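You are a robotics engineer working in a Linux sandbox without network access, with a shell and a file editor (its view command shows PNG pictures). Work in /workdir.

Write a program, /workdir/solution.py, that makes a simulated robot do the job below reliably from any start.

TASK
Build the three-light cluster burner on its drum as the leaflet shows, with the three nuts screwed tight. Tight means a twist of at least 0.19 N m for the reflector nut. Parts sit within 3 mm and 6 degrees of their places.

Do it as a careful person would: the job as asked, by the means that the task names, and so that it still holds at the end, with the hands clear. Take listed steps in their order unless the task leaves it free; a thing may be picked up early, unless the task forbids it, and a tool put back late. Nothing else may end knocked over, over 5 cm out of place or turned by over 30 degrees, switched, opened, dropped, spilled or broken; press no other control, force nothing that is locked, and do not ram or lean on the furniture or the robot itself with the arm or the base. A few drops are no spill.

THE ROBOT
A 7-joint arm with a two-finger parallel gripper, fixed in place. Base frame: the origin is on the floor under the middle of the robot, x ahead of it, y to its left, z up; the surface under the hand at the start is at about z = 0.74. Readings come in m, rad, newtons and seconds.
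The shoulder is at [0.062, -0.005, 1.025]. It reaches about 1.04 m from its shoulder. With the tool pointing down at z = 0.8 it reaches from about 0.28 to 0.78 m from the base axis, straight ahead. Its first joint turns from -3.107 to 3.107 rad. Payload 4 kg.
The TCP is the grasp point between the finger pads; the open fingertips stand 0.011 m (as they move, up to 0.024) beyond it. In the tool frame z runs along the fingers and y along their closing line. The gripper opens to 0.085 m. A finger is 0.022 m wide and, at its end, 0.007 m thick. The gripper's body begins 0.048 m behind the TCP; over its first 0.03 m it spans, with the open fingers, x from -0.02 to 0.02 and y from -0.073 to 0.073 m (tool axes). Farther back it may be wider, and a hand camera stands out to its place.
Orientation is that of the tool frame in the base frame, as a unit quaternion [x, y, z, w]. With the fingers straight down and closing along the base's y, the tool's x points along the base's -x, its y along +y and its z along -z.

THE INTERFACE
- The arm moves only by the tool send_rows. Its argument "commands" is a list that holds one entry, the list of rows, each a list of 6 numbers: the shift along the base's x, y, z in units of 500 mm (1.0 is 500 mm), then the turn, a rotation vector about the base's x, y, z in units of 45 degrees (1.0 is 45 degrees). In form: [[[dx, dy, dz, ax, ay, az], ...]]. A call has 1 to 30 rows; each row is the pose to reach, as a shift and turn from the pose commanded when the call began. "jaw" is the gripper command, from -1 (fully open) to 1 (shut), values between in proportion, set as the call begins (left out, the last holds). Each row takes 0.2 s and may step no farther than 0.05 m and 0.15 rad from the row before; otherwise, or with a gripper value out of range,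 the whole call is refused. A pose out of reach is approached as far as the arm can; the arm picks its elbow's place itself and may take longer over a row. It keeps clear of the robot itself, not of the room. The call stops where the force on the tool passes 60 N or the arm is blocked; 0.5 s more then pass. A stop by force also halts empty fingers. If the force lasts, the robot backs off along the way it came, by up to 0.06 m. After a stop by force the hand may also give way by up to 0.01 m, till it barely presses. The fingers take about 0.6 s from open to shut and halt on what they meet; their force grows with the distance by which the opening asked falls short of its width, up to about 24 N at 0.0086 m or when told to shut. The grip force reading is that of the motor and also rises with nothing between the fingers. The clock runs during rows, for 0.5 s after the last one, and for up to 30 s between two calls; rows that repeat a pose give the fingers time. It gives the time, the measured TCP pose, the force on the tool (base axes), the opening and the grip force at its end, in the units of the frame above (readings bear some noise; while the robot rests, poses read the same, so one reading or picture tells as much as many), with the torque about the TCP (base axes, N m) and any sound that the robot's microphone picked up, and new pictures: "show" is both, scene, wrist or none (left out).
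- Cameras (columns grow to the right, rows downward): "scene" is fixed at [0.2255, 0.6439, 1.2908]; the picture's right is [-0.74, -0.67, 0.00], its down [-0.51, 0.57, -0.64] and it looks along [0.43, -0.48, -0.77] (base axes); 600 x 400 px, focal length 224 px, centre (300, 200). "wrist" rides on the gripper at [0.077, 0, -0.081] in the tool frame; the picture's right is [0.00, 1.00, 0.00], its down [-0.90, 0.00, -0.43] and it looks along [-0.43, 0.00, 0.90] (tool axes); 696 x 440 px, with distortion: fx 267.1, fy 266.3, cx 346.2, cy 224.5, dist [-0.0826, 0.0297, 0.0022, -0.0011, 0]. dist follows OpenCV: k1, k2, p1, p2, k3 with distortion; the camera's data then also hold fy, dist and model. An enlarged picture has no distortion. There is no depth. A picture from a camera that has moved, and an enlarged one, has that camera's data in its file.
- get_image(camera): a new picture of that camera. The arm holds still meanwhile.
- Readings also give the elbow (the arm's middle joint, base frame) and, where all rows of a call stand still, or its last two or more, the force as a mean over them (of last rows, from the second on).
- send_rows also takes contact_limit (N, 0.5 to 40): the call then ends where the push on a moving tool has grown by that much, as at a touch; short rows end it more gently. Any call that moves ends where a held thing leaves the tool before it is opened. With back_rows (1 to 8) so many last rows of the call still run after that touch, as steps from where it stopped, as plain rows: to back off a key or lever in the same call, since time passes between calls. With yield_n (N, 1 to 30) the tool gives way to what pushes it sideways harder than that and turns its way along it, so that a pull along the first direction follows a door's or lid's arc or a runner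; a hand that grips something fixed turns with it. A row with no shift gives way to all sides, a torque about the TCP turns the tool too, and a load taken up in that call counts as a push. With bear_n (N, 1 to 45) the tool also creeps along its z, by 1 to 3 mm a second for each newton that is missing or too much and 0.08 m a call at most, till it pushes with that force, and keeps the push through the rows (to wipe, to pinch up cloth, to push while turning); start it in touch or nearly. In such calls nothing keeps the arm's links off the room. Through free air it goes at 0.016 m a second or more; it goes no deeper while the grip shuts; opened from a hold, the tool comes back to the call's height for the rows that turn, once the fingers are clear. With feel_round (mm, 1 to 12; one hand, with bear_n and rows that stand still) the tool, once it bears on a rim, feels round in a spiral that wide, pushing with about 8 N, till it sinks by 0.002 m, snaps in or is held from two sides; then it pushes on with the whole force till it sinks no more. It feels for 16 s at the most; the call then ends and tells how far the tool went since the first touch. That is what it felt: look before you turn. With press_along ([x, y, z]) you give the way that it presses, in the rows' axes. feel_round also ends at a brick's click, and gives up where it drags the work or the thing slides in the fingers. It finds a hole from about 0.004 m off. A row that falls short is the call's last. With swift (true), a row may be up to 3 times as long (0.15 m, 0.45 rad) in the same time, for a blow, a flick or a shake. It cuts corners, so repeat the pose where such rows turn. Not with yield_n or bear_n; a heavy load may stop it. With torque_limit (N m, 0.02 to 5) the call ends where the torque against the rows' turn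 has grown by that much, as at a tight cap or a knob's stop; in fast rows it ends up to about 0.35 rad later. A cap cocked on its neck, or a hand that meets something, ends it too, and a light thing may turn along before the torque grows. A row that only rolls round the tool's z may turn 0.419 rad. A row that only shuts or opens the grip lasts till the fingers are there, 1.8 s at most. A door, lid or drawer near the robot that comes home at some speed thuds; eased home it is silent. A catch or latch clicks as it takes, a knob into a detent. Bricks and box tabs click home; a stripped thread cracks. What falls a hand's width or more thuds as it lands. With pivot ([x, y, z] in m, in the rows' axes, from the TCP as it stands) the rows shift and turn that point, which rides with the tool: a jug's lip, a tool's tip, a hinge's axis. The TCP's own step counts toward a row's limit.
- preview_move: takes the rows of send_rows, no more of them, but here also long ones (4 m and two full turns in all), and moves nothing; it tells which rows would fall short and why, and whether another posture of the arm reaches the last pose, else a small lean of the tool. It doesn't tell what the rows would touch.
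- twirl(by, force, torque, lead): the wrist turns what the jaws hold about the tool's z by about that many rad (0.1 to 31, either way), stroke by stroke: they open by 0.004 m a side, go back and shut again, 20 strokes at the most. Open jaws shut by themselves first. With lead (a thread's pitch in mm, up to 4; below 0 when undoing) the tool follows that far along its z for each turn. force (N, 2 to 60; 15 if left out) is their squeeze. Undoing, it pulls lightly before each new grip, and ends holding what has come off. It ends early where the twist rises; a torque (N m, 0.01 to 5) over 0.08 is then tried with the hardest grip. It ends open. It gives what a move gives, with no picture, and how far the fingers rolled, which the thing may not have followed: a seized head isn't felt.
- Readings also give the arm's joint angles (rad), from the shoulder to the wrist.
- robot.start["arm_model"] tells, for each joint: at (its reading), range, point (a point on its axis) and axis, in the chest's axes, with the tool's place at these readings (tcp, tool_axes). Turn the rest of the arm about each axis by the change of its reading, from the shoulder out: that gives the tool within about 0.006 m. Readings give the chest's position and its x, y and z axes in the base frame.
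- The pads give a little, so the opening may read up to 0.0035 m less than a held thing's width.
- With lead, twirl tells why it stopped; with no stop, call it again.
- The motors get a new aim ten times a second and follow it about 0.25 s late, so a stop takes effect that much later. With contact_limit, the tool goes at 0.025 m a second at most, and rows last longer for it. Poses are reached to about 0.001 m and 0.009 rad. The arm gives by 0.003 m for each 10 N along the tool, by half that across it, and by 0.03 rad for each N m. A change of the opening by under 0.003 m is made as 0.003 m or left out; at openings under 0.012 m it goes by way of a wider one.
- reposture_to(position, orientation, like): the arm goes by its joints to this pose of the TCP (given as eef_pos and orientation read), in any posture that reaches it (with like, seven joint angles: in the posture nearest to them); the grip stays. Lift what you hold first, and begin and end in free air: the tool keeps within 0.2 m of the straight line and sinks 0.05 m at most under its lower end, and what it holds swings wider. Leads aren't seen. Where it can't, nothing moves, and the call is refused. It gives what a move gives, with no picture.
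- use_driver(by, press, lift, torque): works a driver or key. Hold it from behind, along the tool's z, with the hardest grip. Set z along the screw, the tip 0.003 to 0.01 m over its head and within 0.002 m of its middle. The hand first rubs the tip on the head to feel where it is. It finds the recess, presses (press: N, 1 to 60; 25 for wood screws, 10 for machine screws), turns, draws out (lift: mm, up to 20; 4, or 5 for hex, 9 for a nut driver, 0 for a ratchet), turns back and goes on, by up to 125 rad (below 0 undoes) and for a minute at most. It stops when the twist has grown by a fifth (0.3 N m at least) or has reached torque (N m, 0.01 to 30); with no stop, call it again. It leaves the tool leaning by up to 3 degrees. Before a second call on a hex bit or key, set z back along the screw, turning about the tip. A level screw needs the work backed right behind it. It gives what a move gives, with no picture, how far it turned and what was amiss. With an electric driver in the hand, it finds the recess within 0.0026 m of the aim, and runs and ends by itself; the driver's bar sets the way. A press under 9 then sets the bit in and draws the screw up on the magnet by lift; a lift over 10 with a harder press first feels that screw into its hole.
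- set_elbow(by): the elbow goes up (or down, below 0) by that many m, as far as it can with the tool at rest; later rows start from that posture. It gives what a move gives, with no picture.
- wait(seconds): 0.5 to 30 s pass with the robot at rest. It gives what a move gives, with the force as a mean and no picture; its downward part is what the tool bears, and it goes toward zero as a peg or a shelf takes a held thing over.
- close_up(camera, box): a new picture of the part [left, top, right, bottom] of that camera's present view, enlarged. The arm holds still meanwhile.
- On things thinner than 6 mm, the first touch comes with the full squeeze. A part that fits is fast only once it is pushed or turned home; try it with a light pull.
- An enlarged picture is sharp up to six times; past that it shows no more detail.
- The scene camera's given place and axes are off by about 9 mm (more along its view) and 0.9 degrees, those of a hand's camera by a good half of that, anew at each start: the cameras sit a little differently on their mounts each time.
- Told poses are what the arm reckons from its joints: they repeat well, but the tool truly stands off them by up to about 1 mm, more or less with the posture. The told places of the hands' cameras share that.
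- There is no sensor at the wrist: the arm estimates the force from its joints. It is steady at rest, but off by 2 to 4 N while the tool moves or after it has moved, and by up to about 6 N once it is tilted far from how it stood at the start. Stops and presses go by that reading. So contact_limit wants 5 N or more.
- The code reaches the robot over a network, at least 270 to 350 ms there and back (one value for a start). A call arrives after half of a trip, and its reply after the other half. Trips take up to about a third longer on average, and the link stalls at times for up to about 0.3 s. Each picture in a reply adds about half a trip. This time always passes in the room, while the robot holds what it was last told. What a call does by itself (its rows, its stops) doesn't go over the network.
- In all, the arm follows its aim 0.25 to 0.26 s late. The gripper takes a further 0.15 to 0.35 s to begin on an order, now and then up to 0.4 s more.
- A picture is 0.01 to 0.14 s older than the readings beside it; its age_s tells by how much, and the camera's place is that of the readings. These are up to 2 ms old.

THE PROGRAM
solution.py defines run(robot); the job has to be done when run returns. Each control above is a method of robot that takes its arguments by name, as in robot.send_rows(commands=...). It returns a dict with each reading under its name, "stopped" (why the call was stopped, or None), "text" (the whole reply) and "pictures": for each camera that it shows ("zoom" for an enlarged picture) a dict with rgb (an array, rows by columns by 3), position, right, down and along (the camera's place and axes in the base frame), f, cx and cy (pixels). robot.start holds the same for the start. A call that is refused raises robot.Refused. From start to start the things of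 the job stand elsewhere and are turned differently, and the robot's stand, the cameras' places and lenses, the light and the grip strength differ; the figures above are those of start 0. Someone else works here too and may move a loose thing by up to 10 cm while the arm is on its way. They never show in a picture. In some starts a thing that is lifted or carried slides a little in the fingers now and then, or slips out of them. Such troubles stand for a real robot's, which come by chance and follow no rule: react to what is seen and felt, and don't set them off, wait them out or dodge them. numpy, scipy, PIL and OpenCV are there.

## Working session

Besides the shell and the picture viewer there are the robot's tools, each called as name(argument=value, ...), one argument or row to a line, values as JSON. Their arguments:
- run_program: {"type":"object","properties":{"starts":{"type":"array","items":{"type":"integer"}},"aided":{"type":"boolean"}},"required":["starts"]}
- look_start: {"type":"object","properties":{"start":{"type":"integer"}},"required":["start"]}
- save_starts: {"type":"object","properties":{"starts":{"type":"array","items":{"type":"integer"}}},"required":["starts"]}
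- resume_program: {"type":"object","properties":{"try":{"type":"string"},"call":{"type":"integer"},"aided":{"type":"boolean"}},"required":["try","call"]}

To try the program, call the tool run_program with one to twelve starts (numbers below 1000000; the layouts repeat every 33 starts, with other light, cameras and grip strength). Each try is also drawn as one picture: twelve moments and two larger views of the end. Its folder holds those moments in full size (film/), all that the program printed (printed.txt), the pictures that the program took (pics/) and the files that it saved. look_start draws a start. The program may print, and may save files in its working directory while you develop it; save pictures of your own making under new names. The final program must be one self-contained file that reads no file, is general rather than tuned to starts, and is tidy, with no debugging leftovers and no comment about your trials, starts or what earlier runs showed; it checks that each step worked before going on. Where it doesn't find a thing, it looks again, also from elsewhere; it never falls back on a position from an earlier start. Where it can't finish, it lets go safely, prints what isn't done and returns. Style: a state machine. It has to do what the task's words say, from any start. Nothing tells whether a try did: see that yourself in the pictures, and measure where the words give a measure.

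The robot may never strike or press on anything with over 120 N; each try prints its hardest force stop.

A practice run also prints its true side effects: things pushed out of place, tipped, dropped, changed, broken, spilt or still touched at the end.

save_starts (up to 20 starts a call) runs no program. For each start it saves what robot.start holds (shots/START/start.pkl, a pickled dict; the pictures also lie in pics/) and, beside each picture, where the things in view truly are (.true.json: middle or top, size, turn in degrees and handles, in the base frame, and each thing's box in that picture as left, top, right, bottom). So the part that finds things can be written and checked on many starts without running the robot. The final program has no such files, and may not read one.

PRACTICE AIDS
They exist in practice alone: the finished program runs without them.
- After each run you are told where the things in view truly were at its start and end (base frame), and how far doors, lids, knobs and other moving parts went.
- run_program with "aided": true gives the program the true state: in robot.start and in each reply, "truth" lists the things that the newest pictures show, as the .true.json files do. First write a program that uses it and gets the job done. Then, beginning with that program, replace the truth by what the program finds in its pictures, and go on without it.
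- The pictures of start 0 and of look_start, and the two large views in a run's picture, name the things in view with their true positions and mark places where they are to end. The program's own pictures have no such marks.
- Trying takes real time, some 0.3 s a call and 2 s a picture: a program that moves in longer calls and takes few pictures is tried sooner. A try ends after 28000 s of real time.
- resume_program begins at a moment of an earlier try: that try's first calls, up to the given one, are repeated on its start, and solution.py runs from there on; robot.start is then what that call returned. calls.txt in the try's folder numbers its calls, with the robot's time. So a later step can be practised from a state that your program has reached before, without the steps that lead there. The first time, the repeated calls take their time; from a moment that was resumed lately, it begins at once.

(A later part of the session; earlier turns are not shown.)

```bash
cd /workdir && cat src/a_head.py src/b_shapes.py src/d_world.py
```

```text
"""Builds the three-light cluster burner on its drum.

Order, as on the leaflet: three spacer sleeves, the reflector, three nuts (screwed
tight), the pilot tube, three clay nozzles, three mantles.

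All parts are turned shapes, so one edge fit finds them on the table, in the fingers
and on the drum. The hand camera's mounting is calibrated on the drum first.
Lengths are in metres, except the outlines of the parts, which are in millimetres.
"""
import functools
import itertools
from dataclasses import dataclass, field, replace

import cv2
import numpy as np
from scipy.spatial import ConvexHull
from scipy.spatial.transform import Rotation

MM = 1e-3
UP = np.array([0.0, 0.0, 1.0])
THIRDS = np.arange(3) * 2 * np.pi / 3


# ---------------------------------------------------------------- geometry

def turn(vector):
    return Rotation.from_rotvec(vector).as_matrix()


def turn_of(matrix):
    return Rotation.from_matrix(matrix).as_rotvec()


def unit(v):
    return v / (np.linalg.norm(v, axis=-1, keepdims=True) + 1e-12)


def heading(angle):
    return np.stack([np.cos(angle), np.sin(angle), np.zeros_like(angle)], -1)


def angle_between(a, b):
    return float(np.arccos(np.clip(unit(a) @ unit(b), -1, 1)))


def swing(a, b):
    """The shortest turn that takes direction a to direction b."""
    axis = np.cross(a, b)
    if np.linalg.norm(axis) < 1e-9:
        axis = np.cross(a, [0.6, 0.8, 0.0])
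    return turn(unit(axis) * angle_between(a, b))


def gap_xy(a, b):
    return float(np.hypot(a[0] - b[0], a[1] - b[1]))


class Pose:
    """A rigid placement: position p and rotation matrix R."""

    def __init__(self, p=(0, 0, 0), R=np.eye(3)):
        self.p = np.array(p, float)
        self.R = np.array(R, float)

    def __matmul__(self, other):
        return Pose(self.p + self.R @ other.p, self.R @ other.R)

    def inverse(self):
        return Pose(-self.R.T @ self.p, self.R.T)

    def apply(self, points):
        return np.asarray(points) @ self.R.T + self.p

    def local(self, points):
        return (np.asarray(points) - self.p) @ self.R

    def shifted(self, by):
        return Pose(self.p + by, self.R)

    def turned(self, rotation, about):
        return Pose(about + rotation @ (self.p - about), rotation @ self.R)

    def toward(self, other, share):
        return Pose(self.p + share * (other.p - self.p),
                    turn(share * turn_of(other.R @ self.R.T)) @ self.R)

    @property
    def axis(self):
        return self.R[:, 2]


# ---------------------------------------------------------------- shapes

class Turned:
    """A solid of revolution. Its outline runs up the outside and down the bore."""

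    GRID = 0.1

    def __init__(self, outline, at=(0, 0, 0), hollow=False):
        o = np.array(outline, float)
        self.at = np.array(at, float)
        self.hollow = hollow
        self.outline = o * MM
        self.solid = np.zeros((int(o[:, 1].max() / self.GRID) + 3, int(o[:, 0].max() / self.GRID) + 3), np.uint8)
        cv2.fillPoly(self.solid, [np.round(o / self.GRID + [0, 1]).astype(np.int32)], 1)
        along = unit(np.roll(o, -1, 0) - o)
        outward = np.c_[along[:, 1], -along[:, 0]] * (-1 if hollow else 1)
        rings, walls = [], []
        for i, (r, h) in enumerate(o):
            if r > 0:
                a = np.linspace(0, 2 * np.pi, int(26 + r), endpoint=False)
                faces = [n[0] * heading(a) + n[1] * UP for n in (outward[i], outward[i - 1])]
                rings.append(np.c_[r * heading(a) * MM + h * MM * UP + self.at, heading(a + np.pi / 2), *faces])
            step = o[(i + 1) % len(o)] - o[i]
            if not hollow and step[1] > 1.4:
                count = int(np.linalg.norm(step) / 1.4)
                for share in (np.arange(count) + 0.5) / count:
                    walls.append([*(o[i] + share * step) * MM, *outward[i]])
        points, tangents, self.face_above, self.face_below = np.hsplit(np.vstack(rings), 4)
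        self.rings = np.c_[points, tangents, unit(self.face_above + self.face_below)]
        self.sharp = (self.face_above * self.face_below).sum(1) < 0.87
        self.walls = np.array(walls).reshape(-1, 4)

    def contains(self, points):
        q = (points - self.at) / (self.GRID * MM)
        r = np.minimum(np.hypot(q[..., 0], q[..., 1]) + 0.5, self.solid.shape[1] - 1).astype(int)
        h = np.clip(q[..., 2] + 1.5, 0, self.solid.shape[0] - 1).astype(int)
        return self.solid[h, r] > 0

    def slices(self):
        """Rows of (point on the axis, radius) that cover the body."""
        radii = [np.flatnonzero(row)[-1] if row.any() else None for row in self.solid]
        bands = []
        for h, r in ((h, r) for h, r in enumerate(radii) if r is not None):
            if not bands or h - bands[-1][0] > 70 or abs(r - bands[-1][2]) > 20:
                bands.append([h, h, r])
            bands[-1][1:] = h, max(r, bands[-1][2])
        return np.array([[*self.at + (h - 1) * self.GRID * MM * UP, r * self.GRID * MM] for _, h, r in bands])

    def edges(self, eye):
        """Rows of (point, tangent, outward normal): the sharp rings, and the contour seen from eye."""
        sight = eye - self.rings[:, :3]
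        rows = [self.rings[self.sharp | ((sight * self.face_above).sum(1) * (sight * self.face_below).sum(1) < 0)]]
        e = eye - self.at
        r, h, nr, nh = self.walls.T
        cosine = (r - nh * (e[2] - h) / nr) / max(np.hypot(e[0], e[1]), 1e-6)
        r, h, nr, nh, cosine = (v[np.abs(cosine) < 0.97, None] for v in (r, h, nr, nh, cosine))
        for side in (-1, 1):
            out = heading(np.arctan2(e[1], e[0]) + side * np.arccos(cosine[:, 0]))
            rows.append(np.c_[r * out + h * UP + self.at, nr * UP - nh * out, nr * out + nh * UP])
        return np.vstack(rows)


class Shape:
    """Turned bodies joined into one rigid thing; hollow bodies are holes through it."""

    def __init__(self, *bodies):
        self.bodies = bodies
        self.height = max(b.outline[:, 1].max() for b in bodies)
        self.radius = bodies[0].outline[:, 0].max()
        self.slices = np.vstack([b.slices() for b in bodies if not b.hollow])

    def contains(self, points):
        inside = np.zeros(points.shape[:-1], bool)
        for body in self.bodies:
            inside = inside & ~body.contains(points) if body.hollow else inside | body.contains(points)
        return inside

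    def edges(self, eye):
        return np.vstack([b.edges(eye) for b in self.bodies])


POSTS = 0.046 * heading(THIRDS)
THIRD_OF_A_TURN = [turn(angle * UP) for angle in np.radians(np.arange(-60, 60, 3))]
POST = [(3.1, 34), (6.2, 34), (6.2, 66.7), (5.3, 68.5), (5.3, 80.1), (4.4, 81), (3.1, 81)]
DRUM = Shape(Turned([(0, 0), (73.9, 0), (73.9, 9.8), (71, 12.6), (59, 12.6), (59, 34), (7.5, 34), (6.3, 32.8),
                     (6.3, 22), (0, 22)]), *[Turned(POST, at) for at in POSTS])
SLEEVE = Shape(Turned([(6.7, 1), (7.65, 0), (9.6, 0), (10, 0.5), (10, 19.5), (9.6, 20), (7.65, 20), (6.7, 19)]))
REFLECTOR = Shape(Turned([(7.1, 0), (70, 0), (70, 3), (68.5, 4), (10.5, 4), (10.5, 24), (7.9, 24), (7.1, 23)]),
                  *[Turned([(0, 0), (6.7, 0), (6.7, 4), (0, 4)], at, hollow=True) for at in POSTS])
NUT = Shape(Turned([(6.6, 0.7), (7.15, 0), (12.2, 0), (13, 0.8), (13, 11.2), (12.2, 12), (7.15, 12), (6.6, 11.3)]))
PILOT = Shape(Turned([(0, 0), (5, 0), (5.9, 1), (5.9, 74), (9, 74), (9, 88.4), (8.3, 90.4), (6.8, 92.1),
                      (3.5, 93.7), (0, 94)]))
HOLDER = Shape(Turned([(7.7, 0), (14, 0), (14, 24), (7.7, 24)]))
PILOT_IN_HOLDER = Shape(*HOLDER.bodies, *PILOT.bodies)
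NOZZLE = Shape(Turned([(5.5, 1), (6.5, 0), (8.5, 0), (9, 0.5), (9, 14), (6.95, 17), (6.95, 19.8), (8, 22), (8, 31),
                       (7, 32), (4.5, 32), (2.8, 30.3), (2.8, 13), (5.5, 13)]))
MANTLE = Shape(Turned([(8.4, 1), (9.4, 0), (13.5, 0), (14, 0.5), (14, 12.9), (13.4, 13.4), (11.1, 13.4),
                       (11.4, 15.5), (12.5, 19.7), (12.6, 27.4), (11.1, 31.5), (9.6, 34.8), (7, 37.6), (4, 39.2),
                       (0, 40), (0, 11), (8.4, 11)]))


# ---------------------------------------------------------------- what stands on the table

BOARD_HEIGHT = 0.010
BOARD_RIM = 0.008


@dataclass(eq=False)
class Kind:
    """A sort of part. Heights are along its own axis, or over the drum's foot for seat and entry."""
    name: str
    shape: Shape
    width: float            # across the band that is gripped
    band: tuple             # the stretch of its axis that the fingers may touch
    seat: float = 0.0       # where its foot ends
    entry: float = 0.0      # where its foot first meets what it goes on
    on_posts: bool = True
    either_way: bool = False
    lying: float = 90.0                     # the tilt of its axis when it lies on its side, in degrees
    leaning: tuple = (-110, -70, 70, 110)   # and when it has tipped over a board's edge


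SLEEVES = Kind("spacer sleeve", SLEEVE, 0.020, (0.0, 0.020), 0.034, 0.081, either_way=True, leaning=(35, 65))
REFLECTORS = Kind("reflector", REFLECTOR, 0.021, (0.004, 0.024), 0.054, 0.081, on_posts=False, lying=None, leaning=(6,))
NUTS = Kind("nut", NUT, 0.026, (0.0, 0.012), 0.058, 0.081, either_way=True, leaning=(25, 42))
PILOTS = Kind("pilot tube", PILOT, 0.018, (0.067, 0.087), 0.022, 0.078, on_posts=False, lying=87.6)
NOZZLES = Kind("nozzle", NOZZLE, 0.018, (0.0, 0.030), 0.072, 0.081, lying=92)
MANTLES = Kind("mantle", MANTLE, 0.028, (0.0, 0.013), 0.095, 0.104, lying=96)
HOLDERS = Kind("holder", HOLDER, 0.028, (0.0, 0.023), lying=None, leaning=())
ORDER = (SLEEVES, REFLECTORS, NUTS, PILOTS, NOZZLES, MANTLES)


@dataclass(eq=False)
class Thing:
    kind: Kind
    pose: Pose
    level: float = 0.0      # the height of what it rests on
    score: float = 0.0
    evidence: float = 0.0
    sure: bool = False

    @property
    def shape(self):
        return PILOT_IN_HOLDER if self.kind is PILOTS and self.upright else self.kind.shape

    @property
    def middle(self):
        return self.pose.apply(UP * self.kind.shape.height / 2)

    @property
    def upright(self):
        return self.pose.axis[2] > 0.99


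@dataclass(eq=False)
class Seat:
    kind: Kind
    offset: np.ndarray
    filled: bool = False
    tries: int = 0


@dataclass
class Board:
    pose: Pose
    half: np.ndarray

    def outside(self, points):
        """How far the points lie outside its outline; below zero within."""
        return (np.abs(self.pose.local(points)[..., :2]) - self.half).max(-1)

    def corners(self):
        return self.pose.apply([[x * self.half[0], y * self.half[1], 0] for x in (-1, 1) for y in (-1, 1)])


def columns(shape, pose):
    """Rows of (x, y, top, radius): upright cylinders that cover the shape."""
    points, radii = pose.apply(shape.slices[:, :3]), shape.slices[:, 3]
    return np.c_[points[:, :2], points[:, 2] + radii * np.hypot(*pose.axis[:2]), radii]


@dataclass
class World:
    table: float = 0.74
    drum: Pose = None
    boards: list = field(default_factory=list)
    loose: list = field(default_factory=list)
    seats: list = field(default_factory=lambda: [
        Seat(kind, place + kind.seat * UP) for kind in ORDER for place in (POSTS if kind.on_posts else [0 * UP])])

    def seated(self, seat):
        return self.drum @ Pose(seat.offset)

    def burner(self, drum=None):
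        """The drum and what is on it, as (shape, pose)."""
        drum = drum or self.drum
        return [(DRUM, drum)] + [(s.kind.shape, drum @ Pose(s.offset)) for s in self.seats if s.filled]

    def off_boards(self, points):
        return np.min([board.outside(points) for board in self.boards] + [np.ones(np.shape(points)[:-1])], 0)

    def wanted(self, kind):
        return sum(seat.kind is kind and not seat.filled for seat in self.seats)

    def missing(self):
        return [kind for kind in ORDER if sum(t.kind is kind and t.sure for t in self.loose) < self.wanted(kind)]


class Obstacles:
    """Everything that the hand must keep off, as seen from above.

    The room beyond the things of the job is unknown, so it counts as a slope that rises away from them.
    """

    def __init__(self, world, without=()):
        items = world.burner() + [(t.shape, t.pose) for t in world.loose if t not in without]
        self.columns = np.vstack([columns(*item) for item in items])
        self.world = world
        known = [world.drum.apply(POSTS)[:, :2], [[0, -0.15], [0, 0.15]]] + [b.corners()[:, :2] for b in world.boards]
        self.edges = ConvexHull(np.vstack(known + [t.pose.p[:2] for t in world.loose if t.sure])).equations

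    def gaps(self, points):
        """How far each point is beside and above each thing, as two arrays."""
        c = self.columns
        beside = [np.hypot(points[:, :1] - c[:, 0], points[:, 1:2] - c[:, 1]) - c[:, 3]]
        beside += [board.outside(points)[:, None] for board in self.world.boards]
        tops = np.r_[c[:, 2], [self.world.table + BOARD_HEIGHT] * len(self.world.boards)]
        return np.hstack(beside), points[:, 2:] - tops

    def clearance(self, points):
        height = points[:, 2] - self.world.table
        beyond = (points[:, :2] @ self.edges[:, :2].T + self.edges[:, 2]).max(1)
        return float(min(np.maximum(*self.gaps(points)).min(), height.min(), (0.05 + 0.6 * height - beyond).min()))

    def lift(self, points, beside_by, above_by):
        """How far the points must rise to pass above whatever they are not well beside."""
        beside, above = self.gaps(points)
        lowest = min(above[beside < beside_by].min(initial=1.0), points[:, 2].min() - self.world.table)
        return max(float(above_by - lowest), 0.0)
```

```bash
cd /workdir && cat src/e_arm.py src/f_plan.py dev/hooks.py dev/mk.sh dev/build.sh
```

```text
# ---------------------------------------------------------------- the arm

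FULL_OPENING = 0.085
NEAREST = 0.255         # the least distance from shoulder to wrist


def tool_axes(yaw, tilt):
    """Fingers closing level, the camera's side toward yaw, the fingers leaning that way by tilt."""
    return turn(yaw * UP) @ turn([0, -tilt, 0]) @ np.diag([1.0, -1.0, -1.0])


def wrap(angle):
    return (angle + np.pi) % (2 * np.pi) - np.pi


class Arm:
    """Motion, grip and pictures, with a model of what the arm can reach."""

    def __init__(self, robot):
        self.robot = robot
        self.reading = robot.start
        self.aim = self.pose
        self.mount = Pose()
        model = robot.start["arm_model"]
        chest = Pose(robot.start["chest position"], np.array(robot.start["chest axes"]).T)
        joints = chest.apply(model["point"])
        self.shoulder = np.array([joints[0][0], joints[0][1], joints[1][2]])
        self.upper = np.linalg.norm(joints[3] - joints[1])
        self.fore = np.linalg.norm(joints[5] - joints[3])
        self.hand = np.linalg.norm(chest.apply(model["tcp"]) - joints[5])

    @property
    def pose(self):
        return Pose(self.reading["eef_pos"], Rotation.from_quat(self.reading["orientation"]).as_matrix())

    @property
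    def opening(self):
        return self.reading["opening"]

    def bearing(self, point):
        return float(np.arctan2(point[1] - self.shoulder[1], point[0] - self.shoulder[0]))

    def wrist(self, pose):
        return pose.p - self.hand * pose.axis

    def posture(self, pose):
        """The seven joint angles, elbow up, that reach this pose; None if it is out of easy reach."""
        w = self.wrist(pose) - self.shoulder
        d = np.linalg.norm(w)
        if not NEAREST < d < self.upper + self.fore - 0.002:
            return None
        q1 = np.arctan2(w[1], w[0])
        q4 = np.pi - np.arccos((self.upper ** 2 + self.fore ** 2 - d * d) / (2 * self.upper * self.fore))
        q2 = np.arccos(w[2] / d) - np.arccos((self.upper ** 2 + d * d - self.fore ** 2) / (2 * self.upper * d))
        forearm = turn(q1 * UP) @ turn([0, q2 + q4, 0])
        a, q6, b = Rotation.from_matrix(forearm.T @ pose.R @ np.diag([-1.0, -1.0, 1.0])).as_euler("ZYZ")
        if abs(a) > 2.2:
            a, q6, b = wrap(a + np.pi), -q6, wrap(b + np.pi)
        if abs(q6) > 1.97 or abs(b) > 2.75:
            return None
        return np.array([q1, q2, 0.0, q4, -a, q6, -b])

    def stretch(self, pose):
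        """How much farther the wrist could go from the shoulder."""
        return self.upper + self.fore - np.linalg.norm(self.wrist(pose) - self.shoulder)

    def within_reach(self, pose):
        """The pose, drawn in or pushed out as far as the arm's length demands."""
        w = self.wrist(pose) - self.shoulder
        limits = np.sqrt(np.maximum(np.array([NEAREST, self.upper + self.fore - 0.002]) ** 2 - w[2] ** 2, 0))
        out = np.hypot(w[0], w[1])
        return pose.shifted(unit(w * [1, 1, 0]) * (np.clip(out, *limits) - out))

    def note(self, reply):
        self.reading = reply
        self.aim = self.pose
        return reply

    def send(self, poses, **options):
        """Runs the poses as rows. Tells whether all of them were carried out."""
        for first in range(0, len(poses), 30):
            batch = poses[first:first + 30]
            rows = [[float(x) for x in (*(q.p - self.aim.p) / 0.5, *turn_of(q.R @ self.aim.R.T) / (np.pi / 4))]
                    for q in batch]
            try:
                reply = self.note(self.robot.send_rows(commands=[rows], **options))
            except self.robot.Refused:
                return False
            if reply["stopped"] or "out of reach" in reply["text"]:
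                return False
            self.aim = batch[-1].toward(self.pose, 0.5)
        return True

    def between(self, start, goal, share):
        """A pose on the straight way, turning so that the wrist never winds past its end."""
        yaws = [np.arctan2(q.R[0, 1], -q.R[1, 1]) for q in (start, goal)]
        yaws = [self.bearing(q.p) + wrap(yaw - self.bearing(q.p)) for q, yaw in zip((start, goal), yaws)]
        a, b = (Pose(q.p, turn(-yaw * UP) @ q.R) for q, yaw in zip((start, goal), yaws))
        level = a.toward(b, share)
        return self.within_reach(Pose(level.p, turn((yaws[0] + share * (yaws[1] - yaws[0])) * UP) @ level.R))

    def path(self, start, goal, step=0.045):
        """Rows from start to goal, with a soft start and end."""
        samples = [self.between(start, goal, s) for s in np.linspace(0, 1, 9)]
        count = 8 * max(max(np.linalg.norm(b.p - a.p) / step, np.linalg.norm(turn_of(b.R @ a.R.T)) / 0.13)
                        for a, b in itertools.pairwise(samples))
        speeds = np.r_[0.5, np.ones(int(np.ceil(max(count - 1, 0)))), 0.5]
        return [self.between(start, goal, s) for s in np.cumsum(speeds) / speeds.sum()]

    def jaw(self, opening):
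        return float(np.clip(1 - 2 * opening / FULL_OPENING, -1, 1))

    def move(self, *goals, step=0.045, opening=None, **options):
        poses, start = [], self.aim
        for goal in goals:
            poses += self.path(start, goal, step)
            start = goal
        if opening is not None:
            options["jaw"] = self.jaw(opening)
        return self.send(poses + poses[-1:], **options)

    def settle(self, pose):
        """Comes to rest at a pose close by, as exactly as the arm can."""
        for _ in range(3):
            self.aim = self.pose
            if not self.move(pose, step=0.02) or np.linalg.norm(self.pose.p - pose.p) < 0.0003:
                break
        return np.linalg.norm(self.pose.p - pose.p) < 0.002

    def grip(self, opening):
        self.send([self.aim], jaw=self.jaw(opening))

    def twirl(self, **options):
        """Turns what is between the fingers. Tells whether the twist rose to the torque asked for."""
        return "twist" in (self.note(self.robot.twirl(**options))["stopped"] or "")

    def reposture(self, pose):
        """Goes to the pose by the joints, with the elbow up."""
        posture = self.posture(pose)
        try:
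            self.note(self.robot.reposture_to(
                position=[float(x) for x in pose.p], like=None if posture is None else [float(x) for x in posture],
                orientation=[float(x) for x in Rotation.from_matrix(pose.R).as_quat()]))
        except self.robot.Refused:
            return False
        return np.linalg.norm(self.pose.p - pose.p) < 0.005

    def vantage(self, point, height, tilt=0.25, side=0.0):
        """A pose this high over the point, from which it is seen clear of the fingers; near the tilt and side asked."""
        options = [(t, s) for t in np.arange(-0.5, 1.1, 0.05) for s in side + np.arange(-3, 4) * 0.2]
        for t, s in sorted(options, key=lambda o: abs(o[0] - tilt) + abs(o[1] - side)):
            camera = Pose(R=tool_axes(self.bearing(point) + s, t)) @ CAMERA_IN_TOOL
            ray = camera.R @ [0, -0.22, 1]
            pose = Pose(point - camera.p + ray * (height + camera.p[2]) / ray[2], camera.R @ CAMERA_IN_TOOL.R.T)
            if self.posture(pose) is not None and self.stretch(pose) > 0.015:
                return pose
        return None

    def look(self, point, half):
        """An enlarged picture that spans half to either side of the point, up and down."""
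        lens = self.robot.start["pictures"]["wrist"]
        size = np.array(lens["rgb"].shape[1::-1], float)
        q = (self.pose @ CAMERA_IN_TOOL @ self.mount).local(point)
        extent = size * np.clip(lens["f"] * half / max(q[2], 0.02) / size[1], 1 / 12, 0.48)
        middle = np.array([lens["cx"], lens["cy"]]) + lens["f"] * q[:2] / max(q[2], 0.02)
        middle = np.clip(middle, extent, size - extent)
        reply = self.robot.close_up(camera="wrist", box=[float(x) for x in (*middle - extent, *middle + extent)])
        return View(reply["pictures"]["zoom"], self.opening, self.mount, max(q[2], 0.02))


# ---------------------------------------------------------------- grasps and placings

PAD = 0.011             # half the width of a finger pad
PAD_MARGIN = 0.0022     # how far the pads stay above a part's foot
TURNING_MARGIN = 0.0035
LEANS = np.radians([-38, 62])
HOVER = 0.06


def box_points(xs, ys, zs, step):
    """Points on the surface of a box."""
    ticks = [np.linspace(a, b, int(np.ceil(abs(b - a) / step)) + 1) for a, b in (xs, ys, zs)]
    points = np.stack(np.meshgrid(*ticks), -1).reshape(-1, 3)
    return points[np.any((points == points.min(0)) | (points == points.max(0)), 1)]


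HAND_BODY = MM * np.vstack([box_points((-19, 19), (-77, 77), (-100, -66), 16),
                            box_points((-46, 46), (-46, 46), (-310, -104), 46),
                            box_points((60, 106), (-24, 24), (-126, -82), 16),
                            box_points((-62, -30), (-22, 22), (-120, -82), 22)])


@functools.cache
def hand_points(*openings):
    """Points on the hand, in the tool's frame, with the fingers at each of these openings."""
    parts = [HAND_BODY]
    for opening in openings:
        y, z = opening / 2 / MM, fingertip(opening) / MM
        finger = MM * np.vstack([box_points((-11, 11), (y, y + 7), (z - 6, z), 7.5),
                                 box_points((-11, 11), (y, y + 13), (z - 36, z - 7), 7.5),
                                 box_points((-15, 15), (y + 14, y + 33), (z - 56, z - 38), 12),
                                 box_points((-18, 18), (y + 34, y + 48), (z - 80, z - 58), 14)])
        parts += [finger, finger * [1, -1, 1]]
    return np.vstack(parts)


def part_points(shape):
    """Points round a part, in its own frame."""
    ring = heading(np.linspace(0, 2 * np.pi, 20 if shape.radius > 0.03 else 8, endpoint=False))
    return np.vstack([[*s[:2], h] + s[3] * ring for s, h in zip(shape.slices, np.r_[0, shape.slices[1:, 2]])])


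def lean_of(held):
    """How far the tool leans when the part that it holds stands upright."""
    return float(np.arctan2(held.axis[0], -held.axis[2]))


def centred(kind, held):
    """The part as the closing pads leave it: midway between them and square to them."""
    middle = held.apply(UP * np.mean(kind.band))
    return held.turned(swing(held.axis, held.axis * [1, 0, 1]), middle).shifted([0, -middle[1], 0])


def flipped(thing):
    return thing.pose.turned(turn(np.pi * thing.pose.R[:, 0]), thing.middle)


@dataclass
class Grasp:
    pose: Pose
    held: Pose      # the part in the tool's frame
    opening: float
    cost: float


class Planner:
    """Chooses how to take a part and how to hold the hand when it is put down."""

    def __init__(self, arm, world):
        self.arm, self.world = arm, world

    def strain(self, pose, rise):
        """What the pose costs the arm, which must also get there from rise above; inf if it cannot."""
        postures = [self.arm.posture(q) for q in (pose, pose.shifted(rise * UP))]
        if postures[0] is None or postures[1] is None:
            return np.inf
        short = max(0.02 - self.arm.stretch(pose.shifted(rise * UP)), 0)
        return 0.15 * abs(postures[0][6]) + 0.3 * np.hypot(*pose.axis[:2]) + 25 * short

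    @staticmethod
    def crowding(obstacles, points, floor):
        """What nearness to other things costs; the floor on which the part stands does not count."""
        if obstacles.clearance(points) < 0.0008:
            return np.inf
        high = points[points[:, 2] > floor + 0.012]
        low = points[points[:, 2] <= floor + 0.012] + 0.008 * UP
        return 2.0 * max(1 - obstacles.clearance(np.vstack([high, low])) / 0.010, 0) ** 2

    @staticmethod
    def fits(kind, lean):
        """Whether a part held with this lean can be put on its seat."""
        if kind is PILOTS and np.radians(27) < lean < np.radians(52):
            return False    # its head would hide its foot from the camera
        return LEANS[0] <= lean <= LEANS[1]

    def grasps(self, thing, obstacles, square=True):
        """Ways to take the thing, the easiest first. Square ones close at right angles to its axis."""
        kind, axis = thing.kind, thing.pose.axis
        yaws = self.arm.bearing(thing.middle) + np.radians(np.arange(-150, 151, 15))
        if square and not thing.upright:
            yaws = np.arctan2(axis[1], axis[0]) + np.array([0, np.pi])
        aligned = [] if thing.upright else [s * np.arccos(abs(axis[2])) for s in (-1, 1)]
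        tilts = [t for t in [*np.radians(np.r_[-36:0:4, 0:63:3]), *aligned] if LEANS[0] - 0.1 < t < LEANS[1]]
        poses = [thing.pose, flipped(thing)] if kind.either_way and axis[2] < 0.3 else [thing.pose]
        found = []
        for part, yaw, tilt in itertools.product(poses, yaws, tilts):
            R = tool_axes(yaw, tilt)
            lean = lean_of(Pose(R=R.T @ part.R))
            height = kind.band[0] + PAD_MARGIN + PAD * (abs(np.cos(lean)) + abs(np.sin(lean)))
            if not (square and LEANS[0] <= lean <= LEANS[1]):
                height = np.mean(kind.band)
            pose = Pose(part.apply(height * UP) - (fingertip(kind.width) - PAD) * R[:, 2], R)
            found.append((self.strain(pose, HOVER), pose, part))
        across = kind.width if square else np.hypot(kind.width, kind.band[1] - kind.band[0])
        for strain, pose, part in sorted((f for f in found if f[0] < np.inf), key=lambda f: f[0]):
            for play, rise in ((0.014, 0), (0.007, 0), (0.007, 0.004), (0.007, 0.008), (0.006, 0.011)):
                points = hand_points(across + play, kind.width)
                raised = pose.shifted(UP * max(self.floor_lift(pose.apply(points)), rise))
                held = raised.inverse() @ part
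                touch = self.touch(kind, held)
                crowding = self.crowding(obstacles, raised.apply(points), thing.pose.p[2])
                if crowding < np.inf and touch > 0.005:
                    cost = strain + crowding + 60 * (0.014 - play) + 200 * max(0.010 - touch, 0) + 50 * rise
                    yield strain, Grasp(raised, held, across + play, cost)
                if crowding == 0:
                    break

    def floor_lift(self, points):
        floor = np.full(len(points), self.world.table)
        for board in self.world.boards:
            floor[board.outside(points) < 0.001] = self.world.table + BOARD_HEIGHT
        return max(float((floor + 0.0018 - points[:, 2]).max()), 0.0)

    @staticmethod
    def touch(kind, held):
        """How long a stretch of the part's band lies between the pads."""
        line = held.apply(np.arange(*kind.band, 0.0005)[:, None] * UP)
        return 0.0005 * np.sum((np.abs(line[:, 0]) < PAD) & (line[:, 2] < fingertip(kind.width)))

    def seating(self, seat, held, obstacles, like=None):
        """The best (cost, tool pose) that brings the held part to its seat, turned as it may be or like this pose."""
        kind, target = seat.kind, self.world.seated(seat)
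        if not self.fits(kind, lean_of(held)):
            return np.inf, None
        rise = kind.entry - kind.seat + 0.004
        yaws = THIRDS if kind is REFLECTORS else np.radians(np.arange(0, 360, 12))
        points = hand_points(kind.width + 0.008)
        poses = [Pose(target.p, turn(yaw * UP) @ target.R) @ held.inverse() for yaw in yaws]
        best = (np.inf, None)
        strains = [self.strain(q, rise) + 0.4 * (angle_between(q.R[:, 1], like.R[:, 1]) if like else 0) for q in poses]
        for strain, pose in sorted(zip(strains, poses), key=lambda o: o[0]):
            if strain >= best[0]:
                break
            cost = strain + self.crowding(obstacles, pose.apply(points), target.p[2] + kind.band[0])
            best = min(best, (cost, pose), key=lambda o: o[0])
        return best

    def turning(self, seat, height):
        """The tool's pose for turning a nut whose foot is at this height: along the post, as nearly as it reaches."""
        middle = self.world.seated(seat).p * [1, 1, 0] + (height + TURNING_MARGIN + PAD) * UP
        for tilt in np.radians(np.arange(0, 8, 0.5)):
            R = tool_axes(self.arm.bearing(middle), tilt)
            pose = Pose(middle - (fingertip(NUTS.width) - PAD) * R[:, 2], R)
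            if self.arm.stretch(pose) > 0.004:
                break
        return pose

    def choose(self, thing, seat=None, also_without=None):
        """The best grasp that takes the thing to its seat; failing that, one that gets it to a better start."""
        obstacles = Obstacles(self.world, without=(thing, also_without))
        seatings = {}

        def onward(grasp):
            lean = lean_of(grasp.held)
            key = round(lean, 2), round(grasp.held.R[1, 0], 2) * (thing.kind is REFLECTORS)
            if key not in seatings:
                seatings[key] = self.seating(seat, grasp.held, obstacles)[0] if seat else np.inf
            if seatings[key] < np.inf:
                return seatings[key]
            if thing.kind is not PILOTS and LEANS[0] <= lean <= LEANS[1]:
                return 4.0
            lies = any(LEANS[0] <= wrap(lean + quarter) <= LEANS[1] for quarter in (-np.pi / 2, np.pi / 2))
            return 8.0 if lies else np.inf

        best = None
        for square in (True, False)[:1 if thing.upright else 2]:
            for strain, grasp in self.grasps(thing, obstacles, square):
                grasp.cost += onward(grasp) if square else 9.0
                if grasp.cost < (best.cost if best else np.inf):
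                    best = grasp
                if best and strain > best.cost - (0 if seat and square else 4 * (best.cost // 4)):
                    break
            if best:
                break
        return best

    def blocker(self, thing, seat):
        """A neighbour that can be taken, and without which the thing could be taken too."""
        near = [t for t in self.world.loose if t is not thing and t.kind is not HOLDERS]
        for other in sorted(near, key=lambda t: gap_xy(t.middle, thing.middle) - t.kind.shape.radius)[:3]:
            if self.choose(thing, seat, also_without=other) and self.choose(other):
                return other
        return None

    def parking(self, kind, held):
        """A pose that puts the held part on a free spot of a board: standing if it can, else lying head outward."""
        obstacles = Obstacles(self.world)
        spots = np.vstack([b.pose.apply(grid(b.half.min() - kind.shape.radius - 0.025, 0.025))
                           for b in self.world.boards])
        size = max(kind.shape.radius, kind.shape.height / 2)
        room = obstacles.gaps(spots)[0][:, :len(obstacles.columns)].min(1) - size
        rating = np.minimum(room, 0.07) - 0.3 * np.abs(np.hypot(*(spots - self.arm.shoulder)[:, :2].T) - 0.44)
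        lean, hand = lean_of(held), hand_points(kind.width + 0.008)
        part, middle = held.apply(part_points(kind.shape)), held.apply(UP * kind.shape.height / 2)
        best = (np.inf, None)
        for i in [i for i in np.argsort(-rating) if room[i] > 0.015][:8]:
            bearing = self.arm.bearing(spots[i])
            for tilt, side in itertools.product(lean + np.radians([0, -90, 90]), np.radians(np.arange(-150, 151, 15))):
                R = tool_axes(bearing + side, np.clip(wrap(tilt), *LEANS))
                axis = R @ held.axis
                stands = axis[2] > 0.99 and kind is not PILOTS
                if not stands and (abs(axis[2]) > 0.2 or kind is REFLECTORS):
                    continue
                pose = Pose(np.r_[(spots[i] - R @ middle)[:2], spots[i, 2] - (part @ R[2]).min()], R)
                pose = pose.shifted(UP * self.floor_lift(pose.apply(hand)))
                cost = self.strain(pose, HOVER) - 10 * (rating[i] - rating.max())
                cost += 0 if stands else 2 + angle_between(axis, heading(bearing))
                if cost < best[0]:
                    cost += self.crowding(obstacles, pose.apply(hand), spots[i, 2])
                    best = min(best, (cost, pose), key=lambda o: o[0])
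        return best[1]




# ---------------- development hooks
import pickle as _pk, time as _tm
def _mm(v): return np.round(np.asarray(v,float)*1e3,1).tolist()
class _Rec:
    def __init__(s,r): s.r=r; s.D=[]; s.tag=''; s.n=0; s.job=None; s.log=open('log.txt','w')
    def p(s,*a): print(*a,file=s.log,flush=True)
    def __getattr__(s,k):
        f=getattr(s.r,k)
        if k in('start','Refused'): return f
        def g(**a):
            try: r=f(**a)
            except s.r.Refused as e: s.p('   REFUSED',k,str(e)[:200]); s.n+=1; raise
            s.n+=1
            if k=='close_up':
                import copy
                j=s.job; pic=dict(r['pictures']['zoom']); pic['rgb']=cv2.imencode('.png',pic['rgb'])[1]
                s.D.append(dict(tag=s.tag,pic=pic,opening=j.arm.opening,truth=r.get('truth'),n=s.n,mount=(j.arm.mount.p,j.arm.mount.R),state=_dump(j)))
            elif k=='twirl': s.p('   twirl',s.n,'t%.0f'%r['time'],a,'z',_mm(r['eef_pos'][2]-s.job.world.table-fingertip(0.026)),r['stopped'],[x for x in r['text'].split('\n') if 'roll' in x or 'sound' in x or 'stroke' in x],np.round(r['joint angles'],1).tolist())
            elif r.get('stopped') or 'out of reach' in r['text'] or 'sound' in r['text'] or 'feel_round' in a:
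                s.p('   call',s.n,k,{x:y for x,y in a.items() if x!='commands'},'|',[x for x in r['text'].split('\n') if not x.startswith(('eef_pos','orientation','elbow','chest','moment'))])
            return r
        return g
def _dump(j):
    P=lambda q: q and (q.p,q.R)
    w=j.world
    return dict(table=w.table,drum=P(w.drum),boards=[(P(b.pose),b.half) for b in w.boards],loose=[(t.kind.name,P(t.pose),t.level,t.score,t.sure) for t in w.loose],
        filled=[s.filled for s in w.seats],seat=j.seat and w.seats.index(j.seat),held=P(j.hand.held),kind=j.hand.kind and j.hand.kind.name,thing=j.thing and (j.thing.kind.name,P(j.thing.pose)))
def _wrap(name,fmt,R):
    f=globals()[name]
    def g(*a,**k):
        r=f(*a,**k); R.p('   '+name,fmt(r,*a)); return r
    globals()[name]=g
def run(robot):
    R=_Rec(robot); j=R.job=Job(R)
    _wrap('locate_held',lambda r,v,k,h:(_mm(r[0].p-h.p),np.round(np.degrees(turn_of(r[0].R@h.R.T)),1).tolist(),round(r[1],2),'open',_mm(j.arm.opening)),R)
    _wrap('locate_burner',lambda r,v,w,d,*a:(_mm(r[0].p-d.p),round(float(np.degrees(turn_of(r[0].R@d.R.T))[2]),1),round(r[1],2)),R)
    _wrap('height_on_seat',lambda r,*a:r and (_mm(r[0]),round(r[1],2)),R)
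    low=j.hand.lower
    def lower(q,**k):
        r=low(q,**k); R.p('   lower',k,'short',_mm(r),'xy',_mm((j.arm.pose.p-q.p)[:2]),'F',j.arm.reading['force']); return r
    j.hand.lower=lower
    ob=Finder.observe
    def observe(f,wanted=None):
        old=list(f.world.loose); t0=_tm.process_time(); ob(f,wanted); new=[t for t in f.world.loose if t not in old]
        R.p('   observe %.0fs'%(_tm.process_time()-t0),'gone',len([t for t in old if t not in f.world.loose]),[(t.kind.name[:6],np.round(t.middle*1e3).astype(int).tolist(),'' if t.upright else 'tilt%.0f'%np.degrees(np.arccos(t.pose.axis[2])),round(float(t.score),2),'' if t.sure else '?') for t in new],wanted and new and _mm(min((t.middle-wanted.middle for t in new),key=np.linalg.norm)))
    Finder.observe=observe
    state=j.get_ready
    try:
        while state:
            R.tag=state.__name__
            x=''
            if R.tag=='pick': x='%s at %s lean %.0f tilt %.0f open %.0f cost %.1f'%(j.thing.kind.name,_mm(j.thing.middle),np.degrees(lean_of(j.grasp.held)),np.degrees(np.arcsin(j.grasp.pose.R[2,0])),j.grasp.opening*1e3,j.grasp.cost)
            if R.tag=='take_stock' and j.world.drum: x='mount %s drum %s boards %s'%(_mm(j.arm.mount.p),_mm(j.world.drum.p),[(_mm(b.pose.p[:2]),_mm(b.half)) for b in j.world.boards])
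            R.p(R.tag,'n',R.n,'t%.0f'%j.arm.reading['time'],np.round(j.arm.reading['joint angles'],1).tolist() if R.tag in('pick','insert','choose') else '',x)
            if STOP_AT(j,R.tag): break
            state=state()
    finally: _pk.dump(R.D,open('views.pkl','wb'))
STOP_AT=lambda j,tag: False
#!/bin/bash
# dev/mk.sh [extra python line] : solution.py with development hooks
cd /workdir; dev/build.sh; cat dev/core.py dev/hooks.py > solution.py; [ -n "$1" ] && echo "$1" >> solution.py; python -c "import solution"
#!/bin/bash
cd /workdir; cat src/[a-y]_*.py > dev/core.py
```

```bash
cd /workdir && cat src/c_vision.py src/g_see.py
```

```text
# ---------------------------------------------------------------- pictures and the edge fit

RAY_STEPS = 0.4 * MM * 1.105 ** np.arange(60)
FINGER_STEPS = np.arange(0.07, 0.15, 0.002)
DIRECTIONS = heading(np.arange(12) * np.pi / 12)[:, :2]
CAMERA_IN_TOOL = Pose([0.0776, 0.0002, -0.0811],
                      np.array([[0, 1, 0], [-0.90265, 0, -0.43037], [-0.43037, 0, 0.90265]]).T)


def fingertip(opening):
    """How far the fingertips stand beyond the TCP."""
    return np.sqrt(0.057 ** 2 - (opening / 2 - 0.005) ** 2) - 0.0324


def clarity(xx, xy, yy, nx, ny):
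    """0 to 1: how clearly an edge runs across the normal (nx, ny), given the products of the colour slopes."""
    across = np.maximum(xx * nx * nx + 2 * xy * nx * ny + yy * ny * ny, 0)
    clear = np.maximum(np.sqrt(across) - 1.5 * np.sqrt(np.maximum(xx + yy - across, 0)) - 0.5, 0)
    return clear / (clear + 6)


class Fingers:
    """The gripper as a thing that hides others, in the tool's frame."""

    def __init__(self, opening):
        self.half, self.tip = opening / 2, fingertip(opening)

    def contains(self, points):
        x, out, back = np.abs(points[..., 0]), np.abs(points[..., 1]) - self.half, self.tip - points[..., 2]
        return (out > 0.0008) & (out < 0.009 + 0.5 * back) & (back > -0.001) & (x < 0.0125)


class View:
    """An undistorted picture of the hand camera, with its colour gradients."""

    def __init__(self, picture, opening, mount, distance):
        self.rgb = picture["rgb"]
        self.scale = picture["f"] / distance
        self.f, self.centre = picture["f"], np.array([picture["cx"], picture["cy"]])
        self.size = np.array(self.rgb.shape[1::-1])
        axes = np.array([picture["right"], picture["down"], picture["along"]]).T
        self.told = Pose(picture["position"], Rotation.from_matrix(axes).as_matrix())
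        self.camera = self.told @ mount
        self.tool = self.told @ CAMERA_IN_TOOL.inverse()
        self.fingers = Fingers(opening)
        smooth = cv2.GaussianBlur(np.log(self.rgb.astype(np.float32) + 25) * 120, (0, 0), 0.9)
        self.tones = smooth @ np.float32([[0.1, 0.1, 0.1], [1, -1, 0], [0.5, 0.5, -1]]).T / 120
        gx, gy = cv2.Sobel(smooth, -1, 1, 0) / 8, cv2.Sobel(smooth, -1, 0, 1) / 8
        self.tensor = np.dstack([(gx * gx).sum(-1), (gx * gy).sum(-1), (gy * gy).sum(-1)])

    def remounted(self, mount):
        self.camera = self.told @ mount
        return self

    def pixel(self, in_camera):
        return self.centre + self.f * in_camera[..., :2] / np.maximum(in_camera[..., 2:], 1e-3)

    def project(self, points):
        return self.pixel(self.camera.local(points))

    def shows(self, pixels, margin=2):
        return np.all((pixels > margin) & (pixels < self.size - 1 - margin), -1)

    def on_level(self, pixels, z):
        """Where the rays through these pixels meet the level z."""
        rays = np.concatenate([(pixels - self.centre) / self.f, np.ones_like(pixels[..., :1])], -1) @ self.camera.R.T
        return self.camera.p + rays * ((z - self.camera.p[2]) / np.minimum(rays[..., 2:], -1e-3))

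    def sample(self, image, pixels):
        return cv2.remap(image, pixels.astype(np.float32), None, cv2.INTER_LINEAR)

    def edge_strength(self, pixels, normals):
        return clarity(*np.moveaxis(self.sample(self.tensor, pixels), -1, 0), normals[..., 0], normals[..., 1])

    def responses(self):
        """The edge strength near every pixel, for each of the DIRECTIONS."""
        near = np.ones((2 * int(0.4 * MM * self.scale) + 1,) * 2)
        maps = [clarity(*cv2.split(self.tensor), float(x), float(y)) for x, y in DIRECTIONS]
        return np.stack([np.pad(cv2.dilate(m, near)[1:-1, 1:-1], 1) for m in maps])

    def behind_fingers(self, points):
        eye = self.tool.local(self.camera.p)
        sight = self.tool.local(points) - eye
        shares = np.minimum(FINGER_STEPS / np.linalg.norm(sight, axis=1, keepdims=True), 1)
        return self.fingers.contains(eye + shares[..., None] * sight[:, None]).any(1)

    def visible_edges(self, shape, pose, others=(), fingers=True):
        """Points and tangents, in the shape's frame, of its edges that this view shows."""
        eye = pose.local(self.camera.p)
        rows = shape.edges(eye)
        rows = rows[self.shows(self.project(pose.apply(rows[:, :3])))]
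        start = rows[:, :3] + 0.25 * MM * rows[:, 6:]
        rays = start[:, None] + unit(eye - start)[:, None] * RAY_STEPS[:, None]
        hidden = shape.contains(rays).any(1)
        rows, rays = rows[~hidden], pose.apply(rays[~hidden])
        hidden = self.behind_fingers(rays[:, 0]) & fingers
        for other, place in others:
            hidden |= other.contains(place.local(rays)).any(1)
        return rows[~hidden, :3], rows[~hidden, 3:6]

    def outline(self, in_camera, points, tangents):
        """Pixels and unit normals of edge points of a shape that stands at in_camera."""
        pixels = self.pixel(in_camera.apply(points))
        along = unit(self.pixel(in_camera.apply(points + 1e-4 * tangents)) - pixels)
        return pixels, np.c_[-along[:, 1], along[:, 0]]

    def support(self, pose, points, tangents):
        """0 to 1: how well the picture bears out these edges of a shape at this pose."""
        if len(points) < 20:
            return 0.0
        pixels, normals = self.outline(self.camera.inverse() @ pose, points, tangents)
        slack = max(0.7, 0.15 * MM * self.f / np.linalg.norm(pose.p - self.camera.p))
        across = pixels[:, None] + np.linspace(-slack, slack, 5)[:, None] * normals[:, None]
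        return float(self.edge_strength(across, normals[:, None]).max(1).mean())


def solve_edges(sightings, place, spread, reach):
    """Finds the parameters x for which modelled edges lie on the pictures' edges.

    sightings: (view, points, tangents); place(x): the shape's pose in each view's camera;
    spread: how far each parameter may be expected from zero; reach: search width in metres.
    """
    spread = np.asarray(spread, float)
    x = np.zeros(len(spread))
    for width in (reach, reach / 3):
        poses = place(x)
        nudged = [place(x + 1e-5 * e) for e in np.eye(len(x))]
        blocks = []
        for k, (view, points, tangents) in enumerate(sightings):
            if len(points) < 8:
                continue
            pixels, normals = view.outline(poses[k], points, tangents)
            span = max(width * view.f / np.linalg.norm(poses[k].p), 3.0)
            offsets = np.arange(-np.ceil(span), np.ceil(span) + 0.25, 0.5)
            s = view.edge_strength(pixels[:, None] + offsets[:, None] * normals[:, None], normals[:, None])
            left, middle, right = s[:, :-2], s[:, 1:-1], s[:, 2:]
            peaks = np.where((middle > left) & (middle >= right), middle, 0)
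            where = offsets[1:-1] + 0.25 * np.clip((left - right) / np.minimum(left + right - 2 * middle, -1e-6), -1, 1)
            slope = np.stack([((view.pixel(n[k].apply(points)) - pixels) * normals).sum(1) for n in nudged], 1) / 1e-5
            blocks.append((peaks ** 2, where, slope * spread, span))
        step = np.zeros(len(x))
        for share in np.geomspace(0.5, 0.12, 9):
            lhs, rhs = np.eye(len(x)), -x / spread
            for peaks, where, slope, span in blocks:
                sigma = max(share * span, 0.8)
                near = peaks * np.exp(-0.5 * ((where - (slope @ step)[:, None]) / sigma) ** 2)
                total = near.sum(1)
                weight = total / (total + 0.08) / (sigma ** 2 * 4)
                lhs = lhs + slope.T @ (slope * weight[:, None])
                rhs = rhs + slope.T @ (weight * (near * where).sum(1) / (total + 1e-9))
            step = np.linalg.solve(lhs, rhs)
        x = x + step * spread
    return x


def support(view, shape, pose, others=()):
    return view.support(pose, *view.visible_edges(shape, pose, others))


def slide(view, shape, pose, shifts, others=()):
    """Scores the shape at each of these shifts from its pose."""
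    points, tangents = view.visible_edges(shape, pose, others)
    if len(points) < 20:
        return np.zeros(len(shifts))
    keep = slice(None, None, max(1, len(points) // 110))
    pixels, normals = view.outline(view.camera.inverse() @ pose, points[keep], tangents[keep])
    middle = pose.apply(points.mean(0))
    strides = [1, view.size[0]]
    cells = np.rint(pixels).astype(int) @ strides + np.abs(normals @ DIRECTIONS.T).argmax(1) * view.size.prod()
    offsets = np.rint(view.project(middle + shifts) - view.project(middle)).astype(int) @ strides
    return view.responses.take(cells[:, None] + offsets, mode="clip").mean(0)


def grid(half, step, axes=np.eye(3)[:2]):
    ticks = np.arange(-round(half / step), round(half / step) + 1) * step
    return np.stack(np.meshgrid(ticks, ticks), -1).reshape(-1, 2) @ np.asarray(axes)


def fit(views, shape, pose, spread, reach=1.5 * MM, frame=np.eye(3), others=()):
    """Refines a pose. spread: expected error along and about the axes of frame."""
    middle = pose.apply(UP * shape.height / 2)

    def moved(x):
        return pose.turned(turn(frame @ x[3:]), middle).shifted(frame @ x[:3])

    sightings = [(v, *v.visible_edges(shape, pose, others)) for v in views]
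    inward = [v.camera.inverse() for v in views]
    return moved(solve_edges(sightings, lambda x: [i @ moved(x) for i in inward], np.maximum(spread, 1e-7), reach))


# ---------------------------------------------------------------- measuring things

def adjust(views, shape, mount, drum, reach):
    """Adjusts the camera's mounting and the drum's pose together."""
    def adjusted(x):
        return mount @ Pose(x[:3], turn(x[3:6])), Pose(drum.p + x[6:9], turn(x[9] * UP) @ drum.R)

    def place(x):
        new_mount, new_drum = adjusted(x)
        return [(v.told @ new_mount).inverse() @ new_drum for v in views]

    sightings = [(v, *v.remounted(mount).visible_edges(shape, drum)) for v in views]
    spread = [0.006, 0.006, 0.010, 0.015, 0.015, 0.015, 0.01, 0.01, 0.002, 0.1]
    return adjusted(solve_edges(sightings, place, spread, reach))


def drum_rating(views, mount, drum):
    return float(np.mean([support(v.remounted(mount), DRUM, drum) for v in views]))


def calibrate(views, place):
    """Finds the camera's mounting and the pose of the bare drum near place. Gives (mount, drum)."""
    results = []
    for depth in (0.0, -0.013, 0.013):
        mount, drum = Pose([0, 0, depth]), Pose(place)
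        for reach in (0.012, 0.006, 0.003):
            mount, drum = adjust(views, Shape(DRUM.bodies[0]), mount, drum, reach)
        drum = max((drum @ Pose(R=R) for R in THIRD_OF_A_TURN), key=lambda d: drum_rating(views, mount, d))
        for reach in (0.004, 0.002, 0.001, 0.001):
            mount, drum = adjust(views, DRUM, mount, drum, reach)
        results.append((mount, drum))
    return max(results, key=lambda r: drum_rating(views, *r))


def locate_burner(view, world, drum, others=(), reach=3 * MM):
    """Measures the drum near this pose, by its own edges and those of the parts on it. Gives (pose, support)."""
    items, rows = world.burner(drum), []
    for shape, pose in items:
        points, tangents = view.visible_edges(shape, pose, [i for i in items if i[1] is not pose] + list(others))
        on_drum = drum.inverse() @ pose
        rows.append(np.c_[on_drum.apply(points), tangents @ on_drum.R.T])
    points, tangents = np.hsplit(np.vstack(rows), 2)
    inward = view.camera.inverse()
    for width in (reach, 1 * MM):
        def moved(x, drum=drum):
            return Pose(drum.p + [x[0], x[1], 0], turn(x[2] * UP) @ drum.R)

        spread = [width, width, 0.015]
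        drum = moved(solve_edges([(view, points, tangents)], lambda x: [inward @ moved(x)], spread, width))
    return drum, view.support(drum, points, tangents)


def height_on_seat(view, world, seat):
    """Measures how far a part stands above its seat. Gives (height, support), or None if it is hidden."""
    shape, home = seat.kind.shape, world.seated(seat)
    others = [(DRUM, world.drum)] + [(s.kind.shape, world.seated(s)) for s in world.seats if s.filled and s is not seat]
    if len(view.visible_edges(shape, home, others)[0]) < 45:
        return None
    heights = np.r_[-0.002:0.006:0.0005, 0.006:seat.kind.entry - seat.kind.seat + 0.001:0.001]
    best = max(heights, key=lambda h: support(view, shape, home.shifted(h * UP), others))
    pose = fit([view], shape, home.shifted(best * UP), [0.3 * MM, 0.3 * MM, 1 * MM, 0.005, 0.005, 0], others=others)
    return pose.p[2] - home.p[2], support(view, shape, pose, others)


def locate_held(view, kind, held):
    """Measures how a part sits in the fingers, though it may have slid or tipped. Gives (held, support)."""
    shape, tool = kind.shape, view.tool
    grip = tool.apply([0, 0, fingertip(kind.width) - PAD])
    expected = tool @ held
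    usual = len(view.visible_edges(shape, expected)[0])

    def refined(pose):
        for reach in (2.5 * MM, 1 * MM):
            spread = [reach, reach / 2, reach, 0.02, 0.06, 0.05 * (shape is REFLECTOR)]
            pose = fit([view], shape, pose, spread, reach, tool.R)
        points, tangents = view.visible_edges(shape, pose)
        between = Planner.touch(kind, tool.inverse() @ pose) > 0.001
        return pose, view.support(pose, points, tangents) * min(1.0, len(points) / (0.7 * usual + 1)) * between

    def slid(pose, search):
        shifts = grid(search, 0.8 * MM, tool.R.T[[0, 2]])
        scores = slide(view, shape, pose, shifts)
        return pose.shifted(shifts[np.argmax(scores)]), scores.max()

    pose, score = refined(expected)
    if score < 0.7:
        spins = THIRD_OF_A_TURN[::3] if shape is REFLECTOR else []
        guesses = [expected.turned(turn(a * tool.R[:, 1]), grip) for a in np.radians(np.arange(-75, 76, 5))]
        guesses = sorted((slid(g, 0.014) for g in guesses + [expected @ Pose(R=R) for R in spins]), key=lambda g: -g[1])
        other, better = max((refined(g) for g, _ in guesses[:5]), key=lambda f: f[1])
        if better > score + 0.05:
            pose, score = other, better
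    return tool.inverse() @ pose, score
```

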